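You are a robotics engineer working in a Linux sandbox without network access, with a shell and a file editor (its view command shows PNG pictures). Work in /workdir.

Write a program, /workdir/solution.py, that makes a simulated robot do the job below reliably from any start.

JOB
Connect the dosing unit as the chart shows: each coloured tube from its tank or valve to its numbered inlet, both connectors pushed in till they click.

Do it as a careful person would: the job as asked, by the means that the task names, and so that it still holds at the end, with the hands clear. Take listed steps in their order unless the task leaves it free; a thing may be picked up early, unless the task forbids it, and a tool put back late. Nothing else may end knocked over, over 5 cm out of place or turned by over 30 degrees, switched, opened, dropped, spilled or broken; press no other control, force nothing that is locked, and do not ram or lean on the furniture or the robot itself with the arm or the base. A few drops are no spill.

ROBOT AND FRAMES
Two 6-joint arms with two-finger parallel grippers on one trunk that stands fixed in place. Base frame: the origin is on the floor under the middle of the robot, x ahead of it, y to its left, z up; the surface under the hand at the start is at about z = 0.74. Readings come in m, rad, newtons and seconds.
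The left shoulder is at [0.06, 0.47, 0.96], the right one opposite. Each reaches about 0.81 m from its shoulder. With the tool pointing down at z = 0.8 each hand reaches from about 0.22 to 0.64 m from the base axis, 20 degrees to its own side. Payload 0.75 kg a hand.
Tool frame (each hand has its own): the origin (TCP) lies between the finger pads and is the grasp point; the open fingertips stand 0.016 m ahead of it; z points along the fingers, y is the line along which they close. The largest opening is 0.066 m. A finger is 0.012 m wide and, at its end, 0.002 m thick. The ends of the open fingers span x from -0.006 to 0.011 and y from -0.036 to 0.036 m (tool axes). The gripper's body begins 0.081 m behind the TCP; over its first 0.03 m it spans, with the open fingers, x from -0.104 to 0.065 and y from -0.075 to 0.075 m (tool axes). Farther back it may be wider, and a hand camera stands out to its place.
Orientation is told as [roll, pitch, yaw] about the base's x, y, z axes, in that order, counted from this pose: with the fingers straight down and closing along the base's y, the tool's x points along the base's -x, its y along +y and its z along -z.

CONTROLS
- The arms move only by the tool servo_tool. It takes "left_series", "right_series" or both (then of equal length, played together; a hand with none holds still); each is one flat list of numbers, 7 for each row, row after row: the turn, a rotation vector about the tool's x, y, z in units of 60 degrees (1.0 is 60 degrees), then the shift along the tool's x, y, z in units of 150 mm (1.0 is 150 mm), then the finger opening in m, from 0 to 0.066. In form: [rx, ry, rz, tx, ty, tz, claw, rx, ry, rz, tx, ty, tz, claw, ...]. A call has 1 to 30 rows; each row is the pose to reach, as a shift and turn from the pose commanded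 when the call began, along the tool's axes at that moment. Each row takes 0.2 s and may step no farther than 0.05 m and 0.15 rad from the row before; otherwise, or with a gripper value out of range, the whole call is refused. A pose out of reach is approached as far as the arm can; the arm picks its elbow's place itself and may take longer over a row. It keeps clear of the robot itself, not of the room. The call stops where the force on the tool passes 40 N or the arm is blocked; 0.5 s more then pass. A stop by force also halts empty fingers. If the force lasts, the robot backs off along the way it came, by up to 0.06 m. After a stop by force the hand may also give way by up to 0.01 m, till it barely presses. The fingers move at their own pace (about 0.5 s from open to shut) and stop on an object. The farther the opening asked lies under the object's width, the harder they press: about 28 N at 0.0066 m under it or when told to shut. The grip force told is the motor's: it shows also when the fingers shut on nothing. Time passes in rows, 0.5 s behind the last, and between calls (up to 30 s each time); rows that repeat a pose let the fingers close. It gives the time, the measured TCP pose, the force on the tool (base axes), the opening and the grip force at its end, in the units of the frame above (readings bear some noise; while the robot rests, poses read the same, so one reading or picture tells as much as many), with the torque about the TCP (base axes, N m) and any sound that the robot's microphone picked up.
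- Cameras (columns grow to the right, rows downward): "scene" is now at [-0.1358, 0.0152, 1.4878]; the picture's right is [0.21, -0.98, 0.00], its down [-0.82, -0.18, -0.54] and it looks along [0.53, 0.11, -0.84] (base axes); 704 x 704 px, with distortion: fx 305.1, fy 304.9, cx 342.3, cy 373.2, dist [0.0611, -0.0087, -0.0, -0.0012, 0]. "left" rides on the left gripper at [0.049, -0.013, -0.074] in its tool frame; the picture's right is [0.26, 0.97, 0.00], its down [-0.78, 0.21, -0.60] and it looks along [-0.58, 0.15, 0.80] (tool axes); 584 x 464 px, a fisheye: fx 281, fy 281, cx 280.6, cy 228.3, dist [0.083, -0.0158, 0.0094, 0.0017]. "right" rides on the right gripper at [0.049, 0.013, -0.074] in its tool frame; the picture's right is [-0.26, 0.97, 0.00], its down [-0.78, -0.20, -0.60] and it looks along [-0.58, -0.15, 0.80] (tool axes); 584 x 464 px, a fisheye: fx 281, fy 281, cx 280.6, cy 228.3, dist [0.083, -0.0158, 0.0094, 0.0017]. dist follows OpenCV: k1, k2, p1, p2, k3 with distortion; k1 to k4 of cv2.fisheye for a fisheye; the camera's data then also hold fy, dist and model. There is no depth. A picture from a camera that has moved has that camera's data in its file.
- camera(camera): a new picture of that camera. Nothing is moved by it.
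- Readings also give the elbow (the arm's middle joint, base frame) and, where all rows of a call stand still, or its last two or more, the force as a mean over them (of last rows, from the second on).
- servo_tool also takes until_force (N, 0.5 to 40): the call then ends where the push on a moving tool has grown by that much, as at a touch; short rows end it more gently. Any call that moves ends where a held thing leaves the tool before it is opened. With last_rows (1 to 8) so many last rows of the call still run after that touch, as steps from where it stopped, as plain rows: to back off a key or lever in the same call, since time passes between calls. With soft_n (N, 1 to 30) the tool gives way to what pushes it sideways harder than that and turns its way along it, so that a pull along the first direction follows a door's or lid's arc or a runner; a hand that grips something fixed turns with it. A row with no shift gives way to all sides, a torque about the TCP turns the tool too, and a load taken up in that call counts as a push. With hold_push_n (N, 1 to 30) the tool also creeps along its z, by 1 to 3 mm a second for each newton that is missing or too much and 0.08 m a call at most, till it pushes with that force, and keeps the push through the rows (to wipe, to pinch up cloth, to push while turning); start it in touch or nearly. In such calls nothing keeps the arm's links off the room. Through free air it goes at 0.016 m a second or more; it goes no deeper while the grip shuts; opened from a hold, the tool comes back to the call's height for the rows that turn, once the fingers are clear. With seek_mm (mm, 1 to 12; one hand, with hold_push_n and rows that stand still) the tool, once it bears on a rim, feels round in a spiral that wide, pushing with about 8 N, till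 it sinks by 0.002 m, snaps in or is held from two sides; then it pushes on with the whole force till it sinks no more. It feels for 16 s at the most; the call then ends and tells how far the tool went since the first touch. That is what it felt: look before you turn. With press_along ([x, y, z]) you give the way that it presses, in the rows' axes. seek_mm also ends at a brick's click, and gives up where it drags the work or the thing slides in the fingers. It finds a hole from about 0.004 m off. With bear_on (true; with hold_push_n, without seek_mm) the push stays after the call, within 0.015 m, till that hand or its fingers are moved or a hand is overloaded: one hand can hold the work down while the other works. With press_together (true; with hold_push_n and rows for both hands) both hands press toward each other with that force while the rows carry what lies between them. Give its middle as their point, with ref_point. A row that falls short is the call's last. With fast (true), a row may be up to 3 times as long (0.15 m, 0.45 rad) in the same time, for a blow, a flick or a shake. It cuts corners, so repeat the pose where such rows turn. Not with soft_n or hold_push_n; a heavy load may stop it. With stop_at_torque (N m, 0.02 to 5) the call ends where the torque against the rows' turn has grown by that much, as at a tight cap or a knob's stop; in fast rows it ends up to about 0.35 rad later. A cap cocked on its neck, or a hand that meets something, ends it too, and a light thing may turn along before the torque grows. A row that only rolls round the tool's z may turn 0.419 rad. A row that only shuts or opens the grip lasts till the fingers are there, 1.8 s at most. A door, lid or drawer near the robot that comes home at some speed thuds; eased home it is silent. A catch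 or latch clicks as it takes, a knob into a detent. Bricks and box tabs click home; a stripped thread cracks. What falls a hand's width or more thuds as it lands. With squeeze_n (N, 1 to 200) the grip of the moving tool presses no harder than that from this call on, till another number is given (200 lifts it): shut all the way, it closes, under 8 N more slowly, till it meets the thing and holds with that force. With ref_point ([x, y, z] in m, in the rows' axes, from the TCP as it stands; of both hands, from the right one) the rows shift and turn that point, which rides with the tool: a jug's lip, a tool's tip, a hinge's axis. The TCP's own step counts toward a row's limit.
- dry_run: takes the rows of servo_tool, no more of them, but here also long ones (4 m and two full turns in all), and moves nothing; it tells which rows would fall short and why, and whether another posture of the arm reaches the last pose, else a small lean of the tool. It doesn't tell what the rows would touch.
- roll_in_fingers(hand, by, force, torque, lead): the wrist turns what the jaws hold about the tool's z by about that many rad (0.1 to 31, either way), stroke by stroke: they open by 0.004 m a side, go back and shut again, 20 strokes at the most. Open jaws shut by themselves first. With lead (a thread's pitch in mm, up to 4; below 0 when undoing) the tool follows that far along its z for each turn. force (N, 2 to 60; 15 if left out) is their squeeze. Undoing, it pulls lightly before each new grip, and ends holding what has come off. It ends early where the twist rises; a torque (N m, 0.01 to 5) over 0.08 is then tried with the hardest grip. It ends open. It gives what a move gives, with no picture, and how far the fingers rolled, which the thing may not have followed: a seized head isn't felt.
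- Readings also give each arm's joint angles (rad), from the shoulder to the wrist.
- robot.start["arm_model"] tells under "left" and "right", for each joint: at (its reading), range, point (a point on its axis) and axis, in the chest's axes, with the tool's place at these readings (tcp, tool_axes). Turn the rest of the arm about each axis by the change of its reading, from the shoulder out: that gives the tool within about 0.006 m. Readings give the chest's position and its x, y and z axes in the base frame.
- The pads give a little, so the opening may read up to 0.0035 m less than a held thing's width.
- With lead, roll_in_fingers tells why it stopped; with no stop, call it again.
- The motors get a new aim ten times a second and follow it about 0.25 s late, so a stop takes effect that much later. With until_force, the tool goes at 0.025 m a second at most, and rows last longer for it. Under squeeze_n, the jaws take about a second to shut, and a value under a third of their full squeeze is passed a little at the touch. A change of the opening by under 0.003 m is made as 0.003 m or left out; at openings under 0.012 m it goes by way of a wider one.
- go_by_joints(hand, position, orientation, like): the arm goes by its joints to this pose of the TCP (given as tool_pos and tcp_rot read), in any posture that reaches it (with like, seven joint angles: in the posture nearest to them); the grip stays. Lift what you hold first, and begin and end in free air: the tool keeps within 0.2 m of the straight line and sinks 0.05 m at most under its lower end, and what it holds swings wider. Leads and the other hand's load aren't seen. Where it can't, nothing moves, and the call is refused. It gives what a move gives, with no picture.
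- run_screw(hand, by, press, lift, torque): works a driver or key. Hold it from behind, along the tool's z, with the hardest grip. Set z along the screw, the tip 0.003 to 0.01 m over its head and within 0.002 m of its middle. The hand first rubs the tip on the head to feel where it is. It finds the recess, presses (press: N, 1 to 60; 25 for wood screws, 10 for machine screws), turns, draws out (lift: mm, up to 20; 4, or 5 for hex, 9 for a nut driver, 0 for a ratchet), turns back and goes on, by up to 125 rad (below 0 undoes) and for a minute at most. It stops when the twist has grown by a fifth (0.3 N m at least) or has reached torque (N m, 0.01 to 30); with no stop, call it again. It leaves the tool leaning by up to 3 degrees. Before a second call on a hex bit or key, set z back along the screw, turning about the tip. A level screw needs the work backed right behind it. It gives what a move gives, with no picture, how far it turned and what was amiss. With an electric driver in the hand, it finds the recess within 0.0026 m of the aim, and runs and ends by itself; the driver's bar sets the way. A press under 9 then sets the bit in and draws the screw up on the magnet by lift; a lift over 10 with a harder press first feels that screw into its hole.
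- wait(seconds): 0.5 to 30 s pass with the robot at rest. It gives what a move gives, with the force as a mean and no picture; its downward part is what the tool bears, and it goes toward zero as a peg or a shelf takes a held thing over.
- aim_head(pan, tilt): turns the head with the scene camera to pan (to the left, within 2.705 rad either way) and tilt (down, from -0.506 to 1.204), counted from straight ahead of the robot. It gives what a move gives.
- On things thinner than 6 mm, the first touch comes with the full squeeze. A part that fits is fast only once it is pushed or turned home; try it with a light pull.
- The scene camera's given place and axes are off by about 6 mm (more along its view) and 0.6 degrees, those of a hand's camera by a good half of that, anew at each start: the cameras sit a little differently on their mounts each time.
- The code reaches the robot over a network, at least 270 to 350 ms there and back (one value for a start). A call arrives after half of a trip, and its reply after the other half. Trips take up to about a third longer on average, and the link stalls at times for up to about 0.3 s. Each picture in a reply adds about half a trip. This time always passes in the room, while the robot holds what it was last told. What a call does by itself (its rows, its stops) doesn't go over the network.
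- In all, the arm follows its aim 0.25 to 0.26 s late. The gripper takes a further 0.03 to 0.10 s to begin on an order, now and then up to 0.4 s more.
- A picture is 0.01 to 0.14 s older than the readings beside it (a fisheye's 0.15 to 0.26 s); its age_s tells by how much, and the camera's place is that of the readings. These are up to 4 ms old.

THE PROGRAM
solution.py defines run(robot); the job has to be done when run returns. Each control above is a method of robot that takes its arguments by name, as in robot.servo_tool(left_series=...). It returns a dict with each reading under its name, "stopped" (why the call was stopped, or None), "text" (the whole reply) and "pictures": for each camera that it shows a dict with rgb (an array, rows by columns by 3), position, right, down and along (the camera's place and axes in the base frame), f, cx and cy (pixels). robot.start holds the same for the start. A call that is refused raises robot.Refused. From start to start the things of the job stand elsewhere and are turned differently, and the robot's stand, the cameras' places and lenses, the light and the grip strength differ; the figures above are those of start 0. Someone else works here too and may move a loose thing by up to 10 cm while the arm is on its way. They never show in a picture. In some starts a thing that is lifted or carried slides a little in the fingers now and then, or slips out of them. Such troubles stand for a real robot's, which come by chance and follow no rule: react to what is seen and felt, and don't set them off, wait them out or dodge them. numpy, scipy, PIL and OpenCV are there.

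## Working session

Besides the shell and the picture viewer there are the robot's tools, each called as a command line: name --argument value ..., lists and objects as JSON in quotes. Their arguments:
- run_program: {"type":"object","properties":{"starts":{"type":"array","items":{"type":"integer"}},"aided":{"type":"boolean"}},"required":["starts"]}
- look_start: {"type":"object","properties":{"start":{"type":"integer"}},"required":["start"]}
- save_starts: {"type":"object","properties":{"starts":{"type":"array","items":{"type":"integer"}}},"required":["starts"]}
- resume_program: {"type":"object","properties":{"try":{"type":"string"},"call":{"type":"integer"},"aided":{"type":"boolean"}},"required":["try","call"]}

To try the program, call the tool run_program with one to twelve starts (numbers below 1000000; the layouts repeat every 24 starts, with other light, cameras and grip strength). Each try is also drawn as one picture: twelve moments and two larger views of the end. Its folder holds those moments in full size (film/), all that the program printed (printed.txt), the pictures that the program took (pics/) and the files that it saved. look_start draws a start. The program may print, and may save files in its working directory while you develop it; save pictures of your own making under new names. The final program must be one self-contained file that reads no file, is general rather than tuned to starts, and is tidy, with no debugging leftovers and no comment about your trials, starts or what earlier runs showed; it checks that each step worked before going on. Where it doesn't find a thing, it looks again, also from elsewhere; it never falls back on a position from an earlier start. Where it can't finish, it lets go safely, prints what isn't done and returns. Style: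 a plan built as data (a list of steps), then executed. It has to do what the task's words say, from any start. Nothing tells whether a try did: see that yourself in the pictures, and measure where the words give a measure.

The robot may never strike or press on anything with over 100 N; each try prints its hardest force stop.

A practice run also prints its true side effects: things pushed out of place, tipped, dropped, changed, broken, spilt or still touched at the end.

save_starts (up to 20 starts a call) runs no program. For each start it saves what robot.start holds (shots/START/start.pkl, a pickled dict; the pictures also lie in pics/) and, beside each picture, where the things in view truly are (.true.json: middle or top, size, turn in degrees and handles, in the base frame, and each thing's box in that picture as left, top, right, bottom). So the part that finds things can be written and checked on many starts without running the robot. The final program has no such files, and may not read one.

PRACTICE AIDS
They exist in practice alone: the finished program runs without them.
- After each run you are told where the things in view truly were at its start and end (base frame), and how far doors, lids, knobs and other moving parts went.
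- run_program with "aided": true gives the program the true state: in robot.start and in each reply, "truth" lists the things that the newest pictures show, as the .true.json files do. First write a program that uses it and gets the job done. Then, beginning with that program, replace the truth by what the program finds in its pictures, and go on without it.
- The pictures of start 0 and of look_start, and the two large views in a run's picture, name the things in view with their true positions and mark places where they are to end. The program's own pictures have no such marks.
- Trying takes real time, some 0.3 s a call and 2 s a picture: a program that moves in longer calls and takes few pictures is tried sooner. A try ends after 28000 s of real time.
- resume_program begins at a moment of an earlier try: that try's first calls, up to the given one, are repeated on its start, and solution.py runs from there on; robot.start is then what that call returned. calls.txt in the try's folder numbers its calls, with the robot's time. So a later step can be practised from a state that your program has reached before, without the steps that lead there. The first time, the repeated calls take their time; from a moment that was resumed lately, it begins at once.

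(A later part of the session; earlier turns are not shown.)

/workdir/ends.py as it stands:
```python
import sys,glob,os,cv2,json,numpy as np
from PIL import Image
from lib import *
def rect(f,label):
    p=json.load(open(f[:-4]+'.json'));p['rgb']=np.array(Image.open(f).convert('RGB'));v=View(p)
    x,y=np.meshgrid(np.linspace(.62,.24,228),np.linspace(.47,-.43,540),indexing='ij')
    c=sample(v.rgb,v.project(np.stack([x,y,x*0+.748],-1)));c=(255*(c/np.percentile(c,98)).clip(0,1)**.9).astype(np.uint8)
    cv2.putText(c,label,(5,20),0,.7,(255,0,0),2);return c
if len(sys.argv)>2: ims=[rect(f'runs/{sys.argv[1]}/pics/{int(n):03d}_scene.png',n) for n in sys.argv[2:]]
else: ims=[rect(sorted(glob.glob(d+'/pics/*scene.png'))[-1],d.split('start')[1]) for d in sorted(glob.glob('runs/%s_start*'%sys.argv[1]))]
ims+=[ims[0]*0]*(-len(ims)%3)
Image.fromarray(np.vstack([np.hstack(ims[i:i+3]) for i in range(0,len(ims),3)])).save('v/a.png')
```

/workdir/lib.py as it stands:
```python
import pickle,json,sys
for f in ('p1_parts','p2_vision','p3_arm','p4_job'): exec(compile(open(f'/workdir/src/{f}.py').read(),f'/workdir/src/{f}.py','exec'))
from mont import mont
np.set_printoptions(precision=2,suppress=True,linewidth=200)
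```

View /workdir/v/a.png

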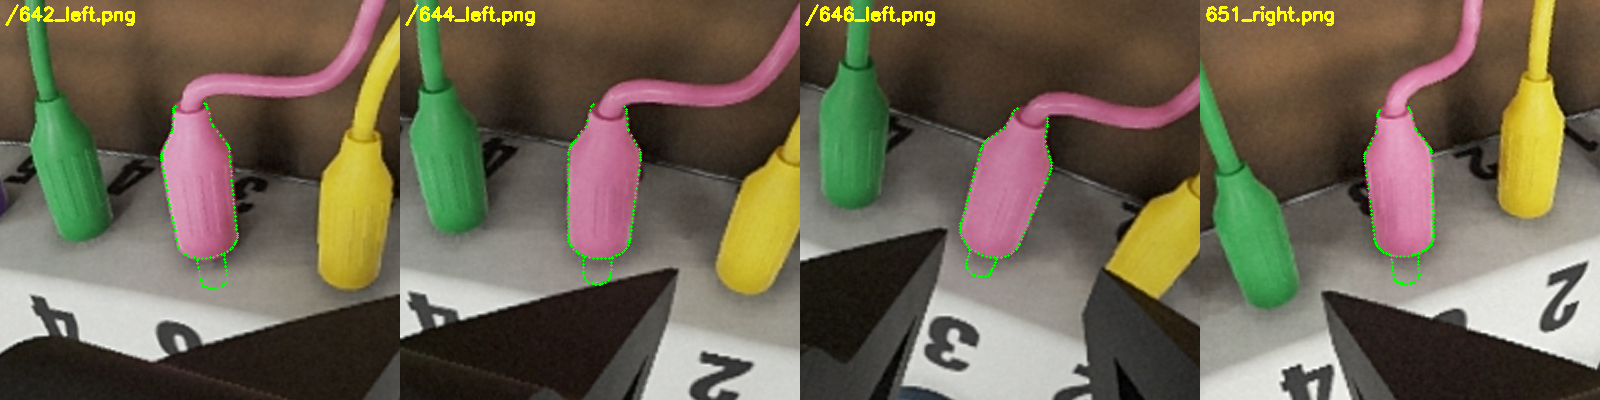

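run_program --starts '[124,125,126,127,128,129,130,131,132,133,134,135]' --aided false

```text
start 124: the program ran to its end; ended at 697 s after 458 calls; force stops 0; side effects: none; picture: runs/028_start124/film.png
truly, at the start (base frame, m): green tube middle [0.326, -0.393, 0.743]; green connector middle [0.414, -0.293, 0.748], turned -57.0 degrees; green connector middle [0.453, -0.353, 0.748], turned -57.0 degrees; pink tube middle [0.305, 0.075, 0.743]; pink connector middle [0.438, 0.082, 0.748], turned -103.0 degrees; pink connector middle [0.422, 0.011, 0.748], turned -103.0 degrees; blue tube middle [0.313, 0.251, 0.743]; blue connector middle [0.446, 0.261, 0.748], turned -102.0 degrees; blue connector middle [0.431, 0.19, 0.748], turned -102.0 degrees; yellow tube middle [0.312, -0.151, 0.745]; yellow connector middle [0.445, -0.164, 0.748], turned -111.0 degrees; yellow connector middle [0.418, -0.231, 0.748], turned -112.0 degrees; purple tube middle [0.324, -0.08, 0.745]; purple connector middle [0.449, -0.045, 0.748], turned -90.0 degrees; purple connector middle [0.454, -0.115, 0.749], turned -90.0 degrees; cup peg middle [0.416, -0.531, 0.792], turned -90.0 degrees
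truly, at the end (base frame, m): green tube middle [0.394, -0.241, 0.763]; green connector middle [0.513, -0.137, 0.786], turned -89.0 degrees; green connector middle [0.513, -0.347, 0.786], turned -90.0 degrees; pink tube middle [0.403, 0.03, 0.759]; pink connector middle [0.513, 0.155, 0.786], turned -90.0 degrees; pink connector middle [0.513, -0.095, 0.786], turned -89.0 degrees; blue tube middle [0.4, 0.113, 0.762]; blue connector middle [0.513, 0.235, 0.786], turned -90.0 degrees; blue connector middle [0.513, -0.011, 0.786], turned -91.0 degrees; yellow tube middle [0.393, -0.16, 0.765]; yellow connector middle [0.513, -0.054, 0.786], turned -89.0 degrees; yellow connector middle [0.513, -0.26, 0.786], turned -90.0 degrees; purple tube middle [0.4, -0.054, 0.762]; purple connector middle [0.513, 0.068, 0.786], turned -90.0 degrees; purple connector middle [0.512, -0.179, 0.786], turned -91.0 degrees; push cap middle [0.306, 0.43, 0.758], turned -90.0 degrees
Setback: the yellow connector does not show in the fingers.
All tubes are connected as the chart shows.

start 125: the program ran to its end; ended at 605 s after 410 calls; force stops 0; side effects: none; picture: runs/028_start125/film.png
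truly, at the start (base frame, m): green tube middle [0.331, -0.235, 0.745]; green connector middle [0.464, -0.243, 0.748], turned -104.0 degrees; green connector middle [0.448, -0.265, 0.748], turned -88.0 degrees; pink tube middle [0.325, 0.191, 0.743]; pink connector middle [0.458, 0.207, 0.748], turned -100.0 degrees; pink connector middle [0.445, 0.136, 0.748], turned -98.0 degrees; blue tube middle [0.281, 0.205, 0.745]; blue connector middle [0.323, 0.318, 0.748], turned -41.0 degrees; blue connector middle [0.379, 0.305, 0.749], turned -32.0 degrees; yellow tube middle [0.337, -0.156, 0.743]; yellow connector middle [0.444, -0.076, 0.748], turned -69.0 degrees; yellow connector middle [0.468, -0.142, 0.748], turned -69.0 degrees; purple tube middle [0.334, -0.016, 0.743]; purple connector middle [0.452, 0.046, 0.748], turned -78.0 degrees; purple connector middle [0.467, -0.025, 0.748], turned -78.0 degrees; cup peg middle [0.416, -0.431, 0.792], turned -90.0 degrees
truly, at the end (base frame, m): green tube middle [0.394, -0.142, 0.764]; green connector middle [0.513, -0.037, 0.786], turned -90.0 degrees; green connector middle [0.513, -0.247, 0.786], turned -90.0 degrees; pink tube middle [0.4, 0.129, 0.762]; pink connector middle [0.513, 0.255, 0.786], turned -89.0 degrees; pink connector middle [0.513, 0.005, 0.786], turned -90.0 degrees; blue tube middle [0.4, 0.211, 0.764]; blue connector middle [0.513, 0.335, 0.786], turned -89.0 degrees; blue connector middle [0.513, 0.089, 0.786], turned -90.0 degrees; yellow tube middle [0.394, -0.058, 0.763]; yellow connector middle [0.513, 0.046, 0.786], turned -89.0 degrees; yellow connector middle [0.513, -0.16, 0.786], turned -90.0 degrees; purple tube middle [0.4, 0.045, 0.762]; purple connector middle [0.513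, 0.168, 0.786], turned -90.0 degrees; purple connector middle [0.513, -0.079, 0.786], turned -90.0 degrees; cup peg middle [0.416, -0.431, 0.792], turned -90.0 degrees
All tubes are connected as the chart shows.

start 126: the program ran to its end; ended at 628 s after 420 calls; force stops 0; side effects: none; picture: runs/028_start126/film.png
truly, at the start (base frame, m): green tube middle [0.275, -0.238, 0.743]; green connector middle [0.4, -0.192, 0.748], turned -85.0 degrees; green connector middle [0.406, -0.264, 0.748], turned -85.0 degrees; pink tube middle [0.327, 0.226, 0.743]; pink connector middle [0.458, 0.203, 0.748], turned -116.0 degrees; pink connector middle [0.427, 0.138, 0.748], turned -116.0 degrees; blue tube middle [0.301, 0.386, 0.743]; blue connector middle [0.425, 0.338, 0.748], turned -127.0 degrees; blue connector middle [0.382, 0.28, 0.748], turned -127.0 degrees; yellow tube middle [0.31, -0.113, 0.743]; yellow connector middle [0.44, -0.084, 0.748], turned -93.0 degrees; yellow connector middle [0.436, -0.156, 0.748], turned -93.0 degrees; purple tube middle [0.321, 0.072, 0.743]; purple connector middle [0.453, 0.085, 0.748], turned -100.0 degrees; purple connector middle [0.44, 0.014, 0.748], turned -100.0 degrees; return spring middle [0.386, 0.51, 0.751], turned -90.0 degrees
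truly, at the end (base frame, m): green tube middle [0.394, -0.142, 0.764]; green connector middle [0.513, -0.037, 0.786], turned -90.0 degrees; green connector middle [0.513, -0.247, 0.786], turned -90.0 degrees; pink tube middle [0.4, 0.13, 0.764]; pink connector middle [0.512, 0.255, 0.786], turned -90.0 degrees; pink connector middle [0.513, 0.006, 0.786], turned -91.0 degrees; blue tube middle [0.4, 0.212, 0.764]; blue connector middle [0.513, 0.335, 0.786], turned -90.0 degrees; blue connector middle [0.513, 0.089, 0.786], turned -90.0 degrees; yellow tube middle [0.394, -0.054, 0.763]; yellow connector middle [0.513, 0.047, 0.786], turned -90.0 degrees; yellow connector middle [0.513, -0.16, 0.786], turned -90.0 degrees; purple tube middle [0.4, 0.044, 0.762]; purple connector middle [0.513, 0.168, 0.786], turned -90.0 degrees; purple connector middle [0.513, -0.079, 0.786], turned -90.0 degrees; cup peg middle [0.416, -0.431, 0.792], turned -90.0 degrees
Setback: the right arm stopped in row 7 (right hand): the held thing left the tool.
All tubes are connected as the chart shows.

start 127: the program ran to its end; ended at 614 s after 412 calls; force stops 0; side effects: none; picture: runs/028_start127/film.png
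truly, at the start (base frame, m): green tube middle [0.276, -0.192, 0.744]; green connector middle [0.407, -0.19, 0.749], turned -107.0 degrees; green connector middle [0.392, -0.268, 0.748], turned -109.0 degrees; pink tube middle [0.276, 0.203, 0.743]; pink connector middle [0.408, 0.18, 0.748], turned -115.0 degrees; pink connector middle [0.377, 0.115, 0.748], turned -115.0 degrees; blue tube middle [0.322, 0.313, 0.743]; blue connector middle [0.453, 0.337, 0.748], turned -95.0 degrees; blue connector middle [0.446, 0.265, 0.748], turned -95.0 degrees; yellow tube middle [0.33, -0.124, 0.745]; yellow connector middle [0.458, -0.084, 0.748], turned -89.0 degrees; yellow connector middle [0.458, -0.159, 0.748], turned -89.0 degrees; purple tube middle [0.279, -0.006, 0.743]; purple connector middle [0.403, 0.041, 0.748], turned -85.0 degrees; purple connector middle [0.41, -0.031, 0.748], turned -85.0 degrees; cup peg middle [0.416, -0.431, 0.792], turned -90.0 degrees
truly, at the end (base frame, m): green tube middle [0.394, -0.143, 0.763]; green connector middle [0.513, -0.037, 0.786], turned -89.0 degrees; green connector middle [0.513, -0.247, 0.786], turned -90.0 degrees; pink tube middle [0.4, 0.13, 0.763]; pink connector middle [0.513, 0.255, 0.786], turned -90.0 degrees; pink connector middle [0.513, 0.006, 0.786], turned -91.0 degrees; blue tube middle [0.4, 0.213, 0.762]; blue connector middle [0.513, 0.335, 0.786], turned -90.0 degrees; blue connector middle [0.513, 0.089, 0.786], turned -91.0 degrees; yellow tube middle [0.394, -0.055, 0.765]; yellow connector middle [0.513, 0.047, 0.786], turned -90.0 degrees; yellow connector middle [0.513, -0.16, 0.786], turned -90.0 degrees; purple tube middle [0.4, 0.044, 0.762]; purple connector middle [0.513,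 0.168, 0.786], turned -90.0 degrees; purple connector middle [0.513, -0.079, 0.786], turned -90.0 degrees; cup peg middle [0.416, -0.431, 0.792], turned -90.0 degrees
All tubes are connected as the chart shows.

start 128: the program ran to its end; ended at 677 s after 457 calls; force stops 0; side effects: none; picture: runs/028_start128/film.png
truly, at the start (base frame, m): green tube middle [0.295, -0.16, 0.743]; green connector middle [0.425, -0.131, 0.748], turned -93.0 degrees; green connector middle [0.421, -0.203, 0.748], turned -93.0 degrees; pink tube middle [0.324, 0.179, 0.743]; pink connector middle [0.45, 0.222, 0.748], turned -86.0 degrees; pink connector middle [0.455, 0.15, 0.748], turned -86.0 degrees; blue tube middle [0.307, 0.363, 0.743]; blue connector middle [0.43, 0.416, 0.748], turned -82.0 degrees; blue connector middle [0.439, 0.344, 0.748], turned -82.0 degrees; yellow tube middle [0.325, 0.035, 0.745]; yellow connector middle [0.452, 0.078, 0.748], turned -87.0 degrees; yellow connector middle [0.455, 0.006, 0.748], turned -87.0 degrees; purple tube middle [0.313, 0.073, 0.743]; purple connector middle [0.44, 0.115, 0.748], turned -87.0 degrees; purple connector middle [0.443, 0.043, 0.748], turned -89.0 degrees; cup peg middle [0.416, -0.381, 0.792], turned -90.0 degrees
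truly, at the end (base frame, m): green tube middle [0.394, -0.093, 0.763]; green connector middle [0.513, 0.012, 0.786], turned -88.0 degrees; green connector middle [0.513, -0.197, 0.786], turned -90.0 degrees; pink tube middle [0.4, 0.179, 0.761]; pink connector middle [0.512, 0.305, 0.785], turned -89.0 degrees; pink connector middle [0.513, 0.055, 0.786], turned -90.0 degrees; blue tube middle [0.399, 0.262, 0.765]; blue connector middle [0.513, 0.385, 0.786], turned -90.0 degrees; blue connector middle [0.513, 0.139, 0.786], turned -90.0 degrees; yellow tube middle [0.402, 0.021, 0.763]; yellow connector middle [0.513, 0.097, 0.786], turned -90.0 degrees; yellow connector middle [0.513, -0.11, 0.786], turned -90.0 degrees; purple tube middle [0.405, 0.074, 0.763]; purple connector middle [0.513, 0.218, 0.786], turned -89.0 degrees; purple connector middle [0.512, -0.029, 0.786], turned -89.0 degrees; cup peg middle [0.416, -0.381, 0.792], turned -90.0 degrees
Setback: the left arm stopped in row 6 (left hand): the held thing left the tool.
All tubes are connected as the chart shows.

start 129: the program ran to its end; ended at 820 s after 530 calls; force stops 0; side effects: none; picture: runs/028_start129/film.png
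truly, at the start (base frame, m): green tube middle [0.289, -0.256, 0.743]; green connector middle [0.42, -0.232, 0.748], turned -94.0 degrees; green connector middle [0.412, -0.303, 0.748], turned -96.0 degrees; pink tube middle [0.33, 0.125, 0.743]; pink connector middle [0.445, 0.192, 0.748], turned -76.0 degrees; pink connector middle [0.463, 0.123, 0.748], turned -75.0 degrees; blue tube middle [0.327, 0.345, 0.743]; blue connector middle [0.459, 0.322, 0.748], turned -116.0 degrees; blue connector middle [0.427, 0.257, 0.748], turned -116.0 degrees; yellow tube middle [0.348, -0.168, 0.745]; yellow connector middle [0.471, -0.126, 0.748], turned -87.0 degrees; yellow connector middle [0.481, -0.193, 0.748], turned -89.0 degrees; purple tube middle [0.302, 0.013, 0.746]; purple connector middle [0.417, 0.048, 0.75], turned 116.0 degrees; purple connector middle [0.417, -0.023, 0.748], turned 66.0 degrees; return spring middle [0.386, 0.51, 0.751], turned -90.0 degrees
truly, at the end (base frame, m): green tube middle [0.397, -0.122, 0.77]; green connector middle [0.513, -0.037, 0.786], turned -90.0 degrees; green connector middle [0.513, -0.247, 0.786], turned -91.0 degrees; pink tube middle [0.4, 0.133, 0.762]; pink connector middle [0.513, 0.255, 0.786], turned -90.0 degrees; pink connector middle [0.512, 0.005, 0.786], turned -90.0 degrees; blue tube middle [0.4, 0.213, 0.763]; blue connector middle [0.513, 0.335, 0.786], turned -90.0 degrees; blue connector middle [0.513, 0.089, 0.786], turned -90.0 degrees; yellow tube middle [0.399, -0.079, 0.766]; yellow connector middle [0.513, 0.047, 0.786], turned -88.0 degrees; yellow connector middle [0.513, -0.16, 0.786], turned -90.0 degrees; purple tube middle [0.4, 0.043, 0.766]; purple connector middle [0.513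, -0.079, 0.786], turned 90.0 degrees; purple connector middle [0.513, 0.168, 0.786], turned 90.0 degrees; cup peg middle [0.416, -0.431, 0.792], turned -90.0 degrees
Setback: the purple connector is not where it was seen.
Setback: the yellow connector does not show in the fingers.
Setback: the yellow connector does not show in the fingers.
Setback: the right arm stopped in row 8 (right hand): the held thing left the tool.
Setback: the yellow connector does not show in the fingers.
All tubes are connected as the chart shows.

start 130: the program ran to its end; ended at 645 s after 429 calls; force stops 0; side effects: none; picture: runs/028_start130/film.png
truly, at the start (base frame, m): green tube middle [0.292, -0.332, 0.743]; green connector middle [0.423, -0.306, 0.748], turned -95.0 degrees; green connector middle [0.417, -0.378, 0.748], turned -95.0 degrees; pink tube middle [0.308, 0.055, 0.743]; pink connector middle [0.431, 0.106, 0.748], turned -83.0 degrees; pink connector middle [0.439, 0.035, 0.748], turned -83.0 degrees; blue tube middle [0.268, 0.159, 0.743]; blue connector middle [0.379, 0.232, 0.748], turned -73.0 degrees; blue connector middle [0.401, 0.163, 0.748], turned -73.0 degrees; yellow tube middle [0.274, -0.218, 0.743]; yellow connector middle [0.395, -0.182, 0.748], turned -90.0 degrees; yellow connector middle [0.409, -0.25, 0.748], turned -91.0 degrees; purple tube middle [0.294, -0.092, 0.743]; purple connector middle [0.413, -0.019, 0.748], turned -69.0 degrees; purple connector middle [0.419, -0.086, 0.748], turned -72.0 degrees; return spring middle [0.386, 0.41, 0.751], turned -90.0 degrees
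truly, at the end (base frame, m): green tube middle [0.394, -0.242, 0.764]; green connector middle [0.513, -0.137, 0.786], turned -90.0 degrees; green connector middle [0.513, -0.347, 0.786], turned -90.0 degrees; pink tube middle [0.4, 0.029, 0.762]; pink connector middle [0.513, 0.155, 0.786], turned -90.0 degrees; pink connector middle [0.513, -0.094, 0.786], turned -91.0 degrees; blue tube middle [0.399, 0.112, 0.764]; blue connector middle [0.513, 0.235, 0.786], turned -89.0 degrees; blue connector middle [0.513, -0.01, 0.786], turned -91.0 degrees; yellow tube middle [0.394, -0.15, 0.762]; yellow connector middle [0.513, -0.053, 0.786], turned -90.0 degrees; yellow connector middle [0.513, -0.259, 0.786], turned -91.0 degrees; purple tube middle [0.4, -0.055, 0.763]; purple connector middle [0.513, 0.068, 0.786], turned -90.0 degrees; purple connector middle [0.513, -0.179, 0.786], turned -90.0 degrees; push cap middle [0.306, 0.43, 0.758], turned -90.0 degrees
All tubes are connected as the chart shows.

start 131: the program ran to its end; ended at 574 s after 400 calls; force stops 0; side effects: none; picture: runs/028_start131/film.png
truly, at the start (base frame, m): green tube middle [0.308, -0.174, 0.743]; green connector middle [0.441, -0.167, 0.748], turned -102.0 degrees; green connector middle [0.425, -0.237, 0.748], turned -102.0 degrees; pink tube middle [0.3, 0.25, 0.746]; pink connector middle [0.425, 0.244, 0.748], turned -111.0 degrees; pink connector middle [0.415, 0.17, 0.748], turned -110.0 degrees; blue tube middle [0.301, 0.359, 0.745]; blue connector middle [0.425, 0.416, 0.748], turned -79.0 degrees; blue connector middle [0.429, 0.348, 0.748], turned -80.0 degrees; yellow tube middle [0.275, -0.015, 0.743]; yellow connector middle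 [0.407, -0.006, 0.748], turned -102.0 degrees; yellow connector middle [0.393, -0.076, 0.748], turned -102.0 degrees; purple tube middle [0.332, 0.122, 0.743]; purple connector middle [0.464, 0.114, 0.748], turned -109.0 degrees; purple connector middle [0.441, 0.046, 0.748], turned -109.0 degrees; return spring middle [0.386, 0.56, 0.751], turned -90.0 degrees
truly, at the end (base frame, m): green tube middle [0.394, -0.093, 0.764]; green connector middle [0.513, 0.013, 0.786], turned -89.0 degrees; green connector middle [0.513, -0.197, 0.786], turned -90.0 degrees; pink tube middle [0.405, 0.18, 0.767]; pink connector middle [0.513, 0.305, 0.786], turned -90.0 degrees; pink connector middle [0.512, 0.056, 0.786], turned -92.0 degrees; blue tube middle [0.4, 0.261, 0.763]; blue connector middle [0.513, 0.385, 0.786], turned -90.0 degrees; blue connector middle [0.513, 0.139, 0.786], turned -90.0 degrees; yellow tube middle [0.394, -0.008, 0.762]; yellow connector middle [0.513, 0.097, 0.786], turned -89.0 degrees; yellow connector middle [0.513, -0.11, 0.786], turned -90.0 degrees; purple tube middle [0.399, 0.094, 0.766]; purple connector middle [0.513, 0.218, 0.786], turned -90.0 degrees; purple connector middle [0.513, -0.029, 0.786], turned -91.0 degrees; cup peg middle [0.416, -0.381, 0.792], turned -90.0 degrees
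All tubes are connected as the chart shows.

start 132: the program ran to its end; ended at 617 s after 434 calls; force stops 0; side effects: none; picture: runs/028_start132/film.png
truly, at the start (base frame, m): green tube middle [0.312, -0.307, 0.743]; green connector middle [0.43, -0.245, 0.748], turned -78.0 degrees; green connector middle [0.445, -0.315, 0.748], turned -78.0 degrees; pink tube middle [0.3, 0.145, 0.745]; pink connector middle [0.433, 0.183, 0.748], turned -90.0 degrees; pink connector middle [0.424, 0.109, 0.748], turned -89.0 degrees; blue tube middle [0.31, 0.317, 0.743]; blue connector middle [0.436, 0.36, 0.748], turned -87.0 degrees; blue connector middle [0.44, 0.288, 0.748], turned -87.0 degrees; yellow tube middle [0.323, -0.157, 0.743]; yellow connector middle [0.434, -0.084, 0.748], turned -72.0 degrees; yellow connector middle [0.456, -0.153, 0.748], turned -72.0 degrees; purple tube middle [0.283, 0.048, 0.745]; purple connector middle [0.406, 0.07, 0.749], turned -97.0 degrees; purple connector middle [0.415, 0.001, 0.748], turned -95.0 degrees; cup peg middle [0.416, -0.431, 0.792], turned -90.0 degrees
truly, at the end (base frame, m): green tube middle [0.394, -0.141, 0.762]; green connector middle [0.513, -0.037, 0.786], turned -89.0 degrees; green connector middle [0.512, -0.247, 0.786], turned -91.0 degrees; pink tube middle [0.401, 0.124, 0.761]; pink connector middle [0.513, 0.255, 0.786], turned -89.0 degrees; pink connector middle [0.513, 0.005, 0.786], turned -91.0 degrees; blue tube middle [0.4, 0.213, 0.762]; blue connector middle [0.513, 0.335, 0.786], turned -90.0 degrees; blue connector middle [0.513, 0.089, 0.785], turned -91.0 degrees; yellow tube middle [0.395, -0.062, 0.764]; yellow connector middle [0.513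, 0.047, 0.786], turned -89.0 degrees; yellow connector middle [0.513, -0.16, 0.786], turned -90.0 degrees; purple tube middle [0.4, 0.045, 0.763]; purple connector middle [0.513, 0.168, 0.786], turned -89.0 degrees; purple connector middle [0.513, -0.079, 0.786], turned -90.0 degrees; cup peg middle [0.416, -0.431, 0.792], turned -90.0 degrees
Setback: the left arm stopped in row 7 (left hand): the held thing left the tool.
All tubes are connected as the chart shows.

start 133: the program ran to its end; ended at 600 s after 408 calls; force stops 0; side effects: none; picture: runs/028_start133/film.png
truly, at the start (base frame, m): green tube middle [0.349, -0.25, 0.743]; green connector middle [0.475, -0.209, 0.748], turned -88.0 degrees; green connector middle [0.478, -0.281, 0.748], turned -88.0 degrees; pink tube middle [0.343, 0.13, 0.747]; pink connector middle [0.458, 0.198, 0.748], turned -75.0 degrees; pink connector middle [0.475, 0.128, 0.749], turned -77.0 degrees; blue tube middle [0.332, 0.304, 0.743]; blue connector middle [0.459, 0.348, 0.748], turned -87.0 degrees; blue connector middle [0.463, 0.276, 0.748], turned -87.0 degrees; yellow tube middle [0.282, -0.103, 0.743]; yellow connector middle [0.413, -0.081, 0.748], turned -96.0 degrees; yellow connector middle [0.405, -0.153, 0.748], turned -96.0 degrees; purple tube middle [0.339, 0.102, 0.743]; purple connector middle [0.471, 0.079, 0.748], turned -116.0 degrees; purple connector middle [0.438, 0.014, 0.748], turned -115.0 degrees; cup peg middle [0.416, -0.431, 0.792], turned -90.0 degrees
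truly, at the end (base frame, m): green tube middle [0.394, -0.143, 0.763]; green connector middle [0.513, -0.037, 0.786], turned -90.0 degrees; green connector middle [0.513, -0.247, 0.786], turned -90.0 degrees; pink tube middle [0.405, 0.138, 0.768]; pink connector middle [0.513, 0.005, 0.786], turned 89.0 degrees; pink connector middle [0.513, 0.255, 0.786], turned 90.0 degrees; blue tube middle [0.406, 0.188, 0.77]; blue connector middle [0.513, 0.335, 0.786], turned -89.0 degrees; blue connector middle [0.513, 0.089, 0.786], turned -90.0 degrees; yellow tube middle [0.395, -0.056, 0.76]; yellow connector middle [0.513, 0.047, 0.786], turned -90.0 degrees; yellow connector middle [0.513, -0.16, 0.786], turned -90.0 degrees; purple tube middle [0.417, 0.046, 0.77]; purple connector middle [0.513, 0.168, 0.786], turned -89.0 degrees; purple connector middle [0.513, -0.079, 0.786], turned -91.0 degrees; cup peg middle [0.416, -0.431, 0.792], turned -90.0 degrees
All tubes are connected as the chart shows.

start 134: the program ran to its end; ended at 596 s after 399 calls; force stops 0; side effects: none; picture: runs/028_start134/film.png
truly, at the start (base frame, m): green tube middle [0.308, -0.272, 0.743]; green connector middle [0.431, -0.221, 0.748], turned -83.0 degrees; green connector middle [0.44, -0.293, 0.748], turned -83.0 degrees; pink tube middle [0.333, 0.085, 0.743]; pink connector middle [0.416, 0.189, 0.748], turned -55.0 degrees; pink connector middle [0.458, 0.13, 0.748], turned -55.0 degrees; blue tube middle [0.276, 0.312, 0.743]; blue connector middle [0.407, 0.34, 0.748], turned -94.0 degrees; blue connector middle [0.402, 0.268, 0.748], turned -94.0 degrees; yellow tube middle [0.348, -0.104, 0.743]; yellow connector middle [0.48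, -0.085, 0.748], turned -97.0 degrees; yellow connector middle [0.471, -0.156, 0.748], turned -97.0 degrees; purple tube middle [0.28, 0.045, 0.745]; purple connector middle [0.412, 0.055, 0.748], turned -100.0 degrees; purple connector middle [0.398, -0.015, 0.748], turned -102.0 degrees; cup peg middle [0.416, -0.431, 0.792], turned -90.0 degrees
truly, at the end (base frame, m): green tube middle [0.394, -0.141, 0.764]; green connector middle [0.513, -0.037, 0.786], turned -90.0 degrees; green connector middle [0.513, -0.247, 0.786], turned -90.0 degrees; pink tube middle [0.401, 0.13, 0.762]; pink connector middle [0.513, 0.255, 0.786], turned -90.0 degrees; pink connector middle [0.513, 0.005, 0.786], turned -90.0 degrees; blue tube middle [0.4, 0.213, 0.763]; blue connector middle [0.513, 0.335, 0.786], turned -89.0 degrees; blue connector middle [0.513, 0.089, 0.786], turned -90.0 degrees; yellow tube middle [0.394, -0.057, 0.763]; yellow connector middle [0.512, 0.047, 0.786], turned -89.0 degrees; yellow connector middle [0.513, -0.16, 0.786], turned -90.0 degrees; purple tube middle [0.399, 0.046, 0.764]; purple connector middle [0.513, 0.168, 0.786], turned -90.0 degrees; purple connector middle [0.513, -0.079, 0.786], turned -90.0 degrees; cup peg middle [0.416, -0.431, 0.792], turned -90.0 degrees
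All tubes are connected as the chart shows.

start 135: the program ran to its end; ended at 687 s after 468 calls; force stops 0; side effects: none; picture: runs/028_start135/film.png
truly, at the start (base frame, m): green tube middle [0.326, -0.356, 0.743]; green connector middle [0.453, -0.317, 0.748], turned -89.0 degrees; green connector middle [0.455, -0.389, 0.748], turned -89.0 degrees; pink tube middle [0.327, 0.025, 0.745]; pink connector middle [0.448, 0.074, 0.748], turned -81.0 degrees; pink connector middle [0.457, 0.021, 0.748], turned -75.0 degrees; blue tube middle [0.312, 0.121, 0.745]; blue connector middle [0.419, 0.214, 0.748], turned -61.0 degrees; blue connector middle [0.434, 0.143, 0.748], turned -62.0 degrees; yellow tube middle [0.307, -0.134, 0.745]; yellow connector middle [0.444, -0.153, 0.748], turned -112.0 degrees; yellow connector middle [0.406, -0.216, 0.748], turned -110.0 degrees; purple tube middle [0.314, -0.102, 0.745]; purple connector middle [0.413, -0.027, 0.748], turned -73.0 degrees; purple connector middle [0.452, -0.083, 0.749], turned -69.0 degrees; cup peg middle [0.416, -0.531, 0.792], turned -90.0 degrees
truly, at the end (base frame, m): green tube middle [0.394, -0.243, 0.762]; green connector middle [0.513, -0.137, 0.786], turned -90.0 degrees; green connector middle [0.512, -0.347, 0.786], turned -90.0 degrees; pink tube middle [0.403, 0.045, 0.765]; pink connector middle [0.513, 0.155, 0.786], turned -90.0 degrees; pink connector middle [0.513, -0.095, 0.786], turned -90.0 degrees; blue tube middle [0.405, 0.088, 0.769]; blue connector middle [0.512, 0.234, 0.786], turned -88.0 degrees; blue connector middle [0.513, -0.011, 0.786], turned -89.0 degrees; yellow tube middle [0.394, -0.156, 0.762]; yellow connector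 middle [0.513, -0.053, 0.786], turned -90.0 degrees; yellow connector middle [0.513, -0.26, 0.786], turned -90.0 degrees; purple tube middle [0.399, -0.054, 0.764]; purple connector middle [0.513, 0.068, 0.786], turned -90.0 degrees; purple connector middle [0.512, -0.179, 0.786], turned -90.0 degrees; push cap middle [0.306, 0.43, 0.758], turned -90.0 degrees
Setback: the green connector does not click into FLOOR CLEANER.
All tubes are connected as the chart shows.
```

```bash
cd /workdir; python ends.py 028; cp v/a.png v/b.png; cmp solution.py final_027.py && echo same
```

```text
same
```

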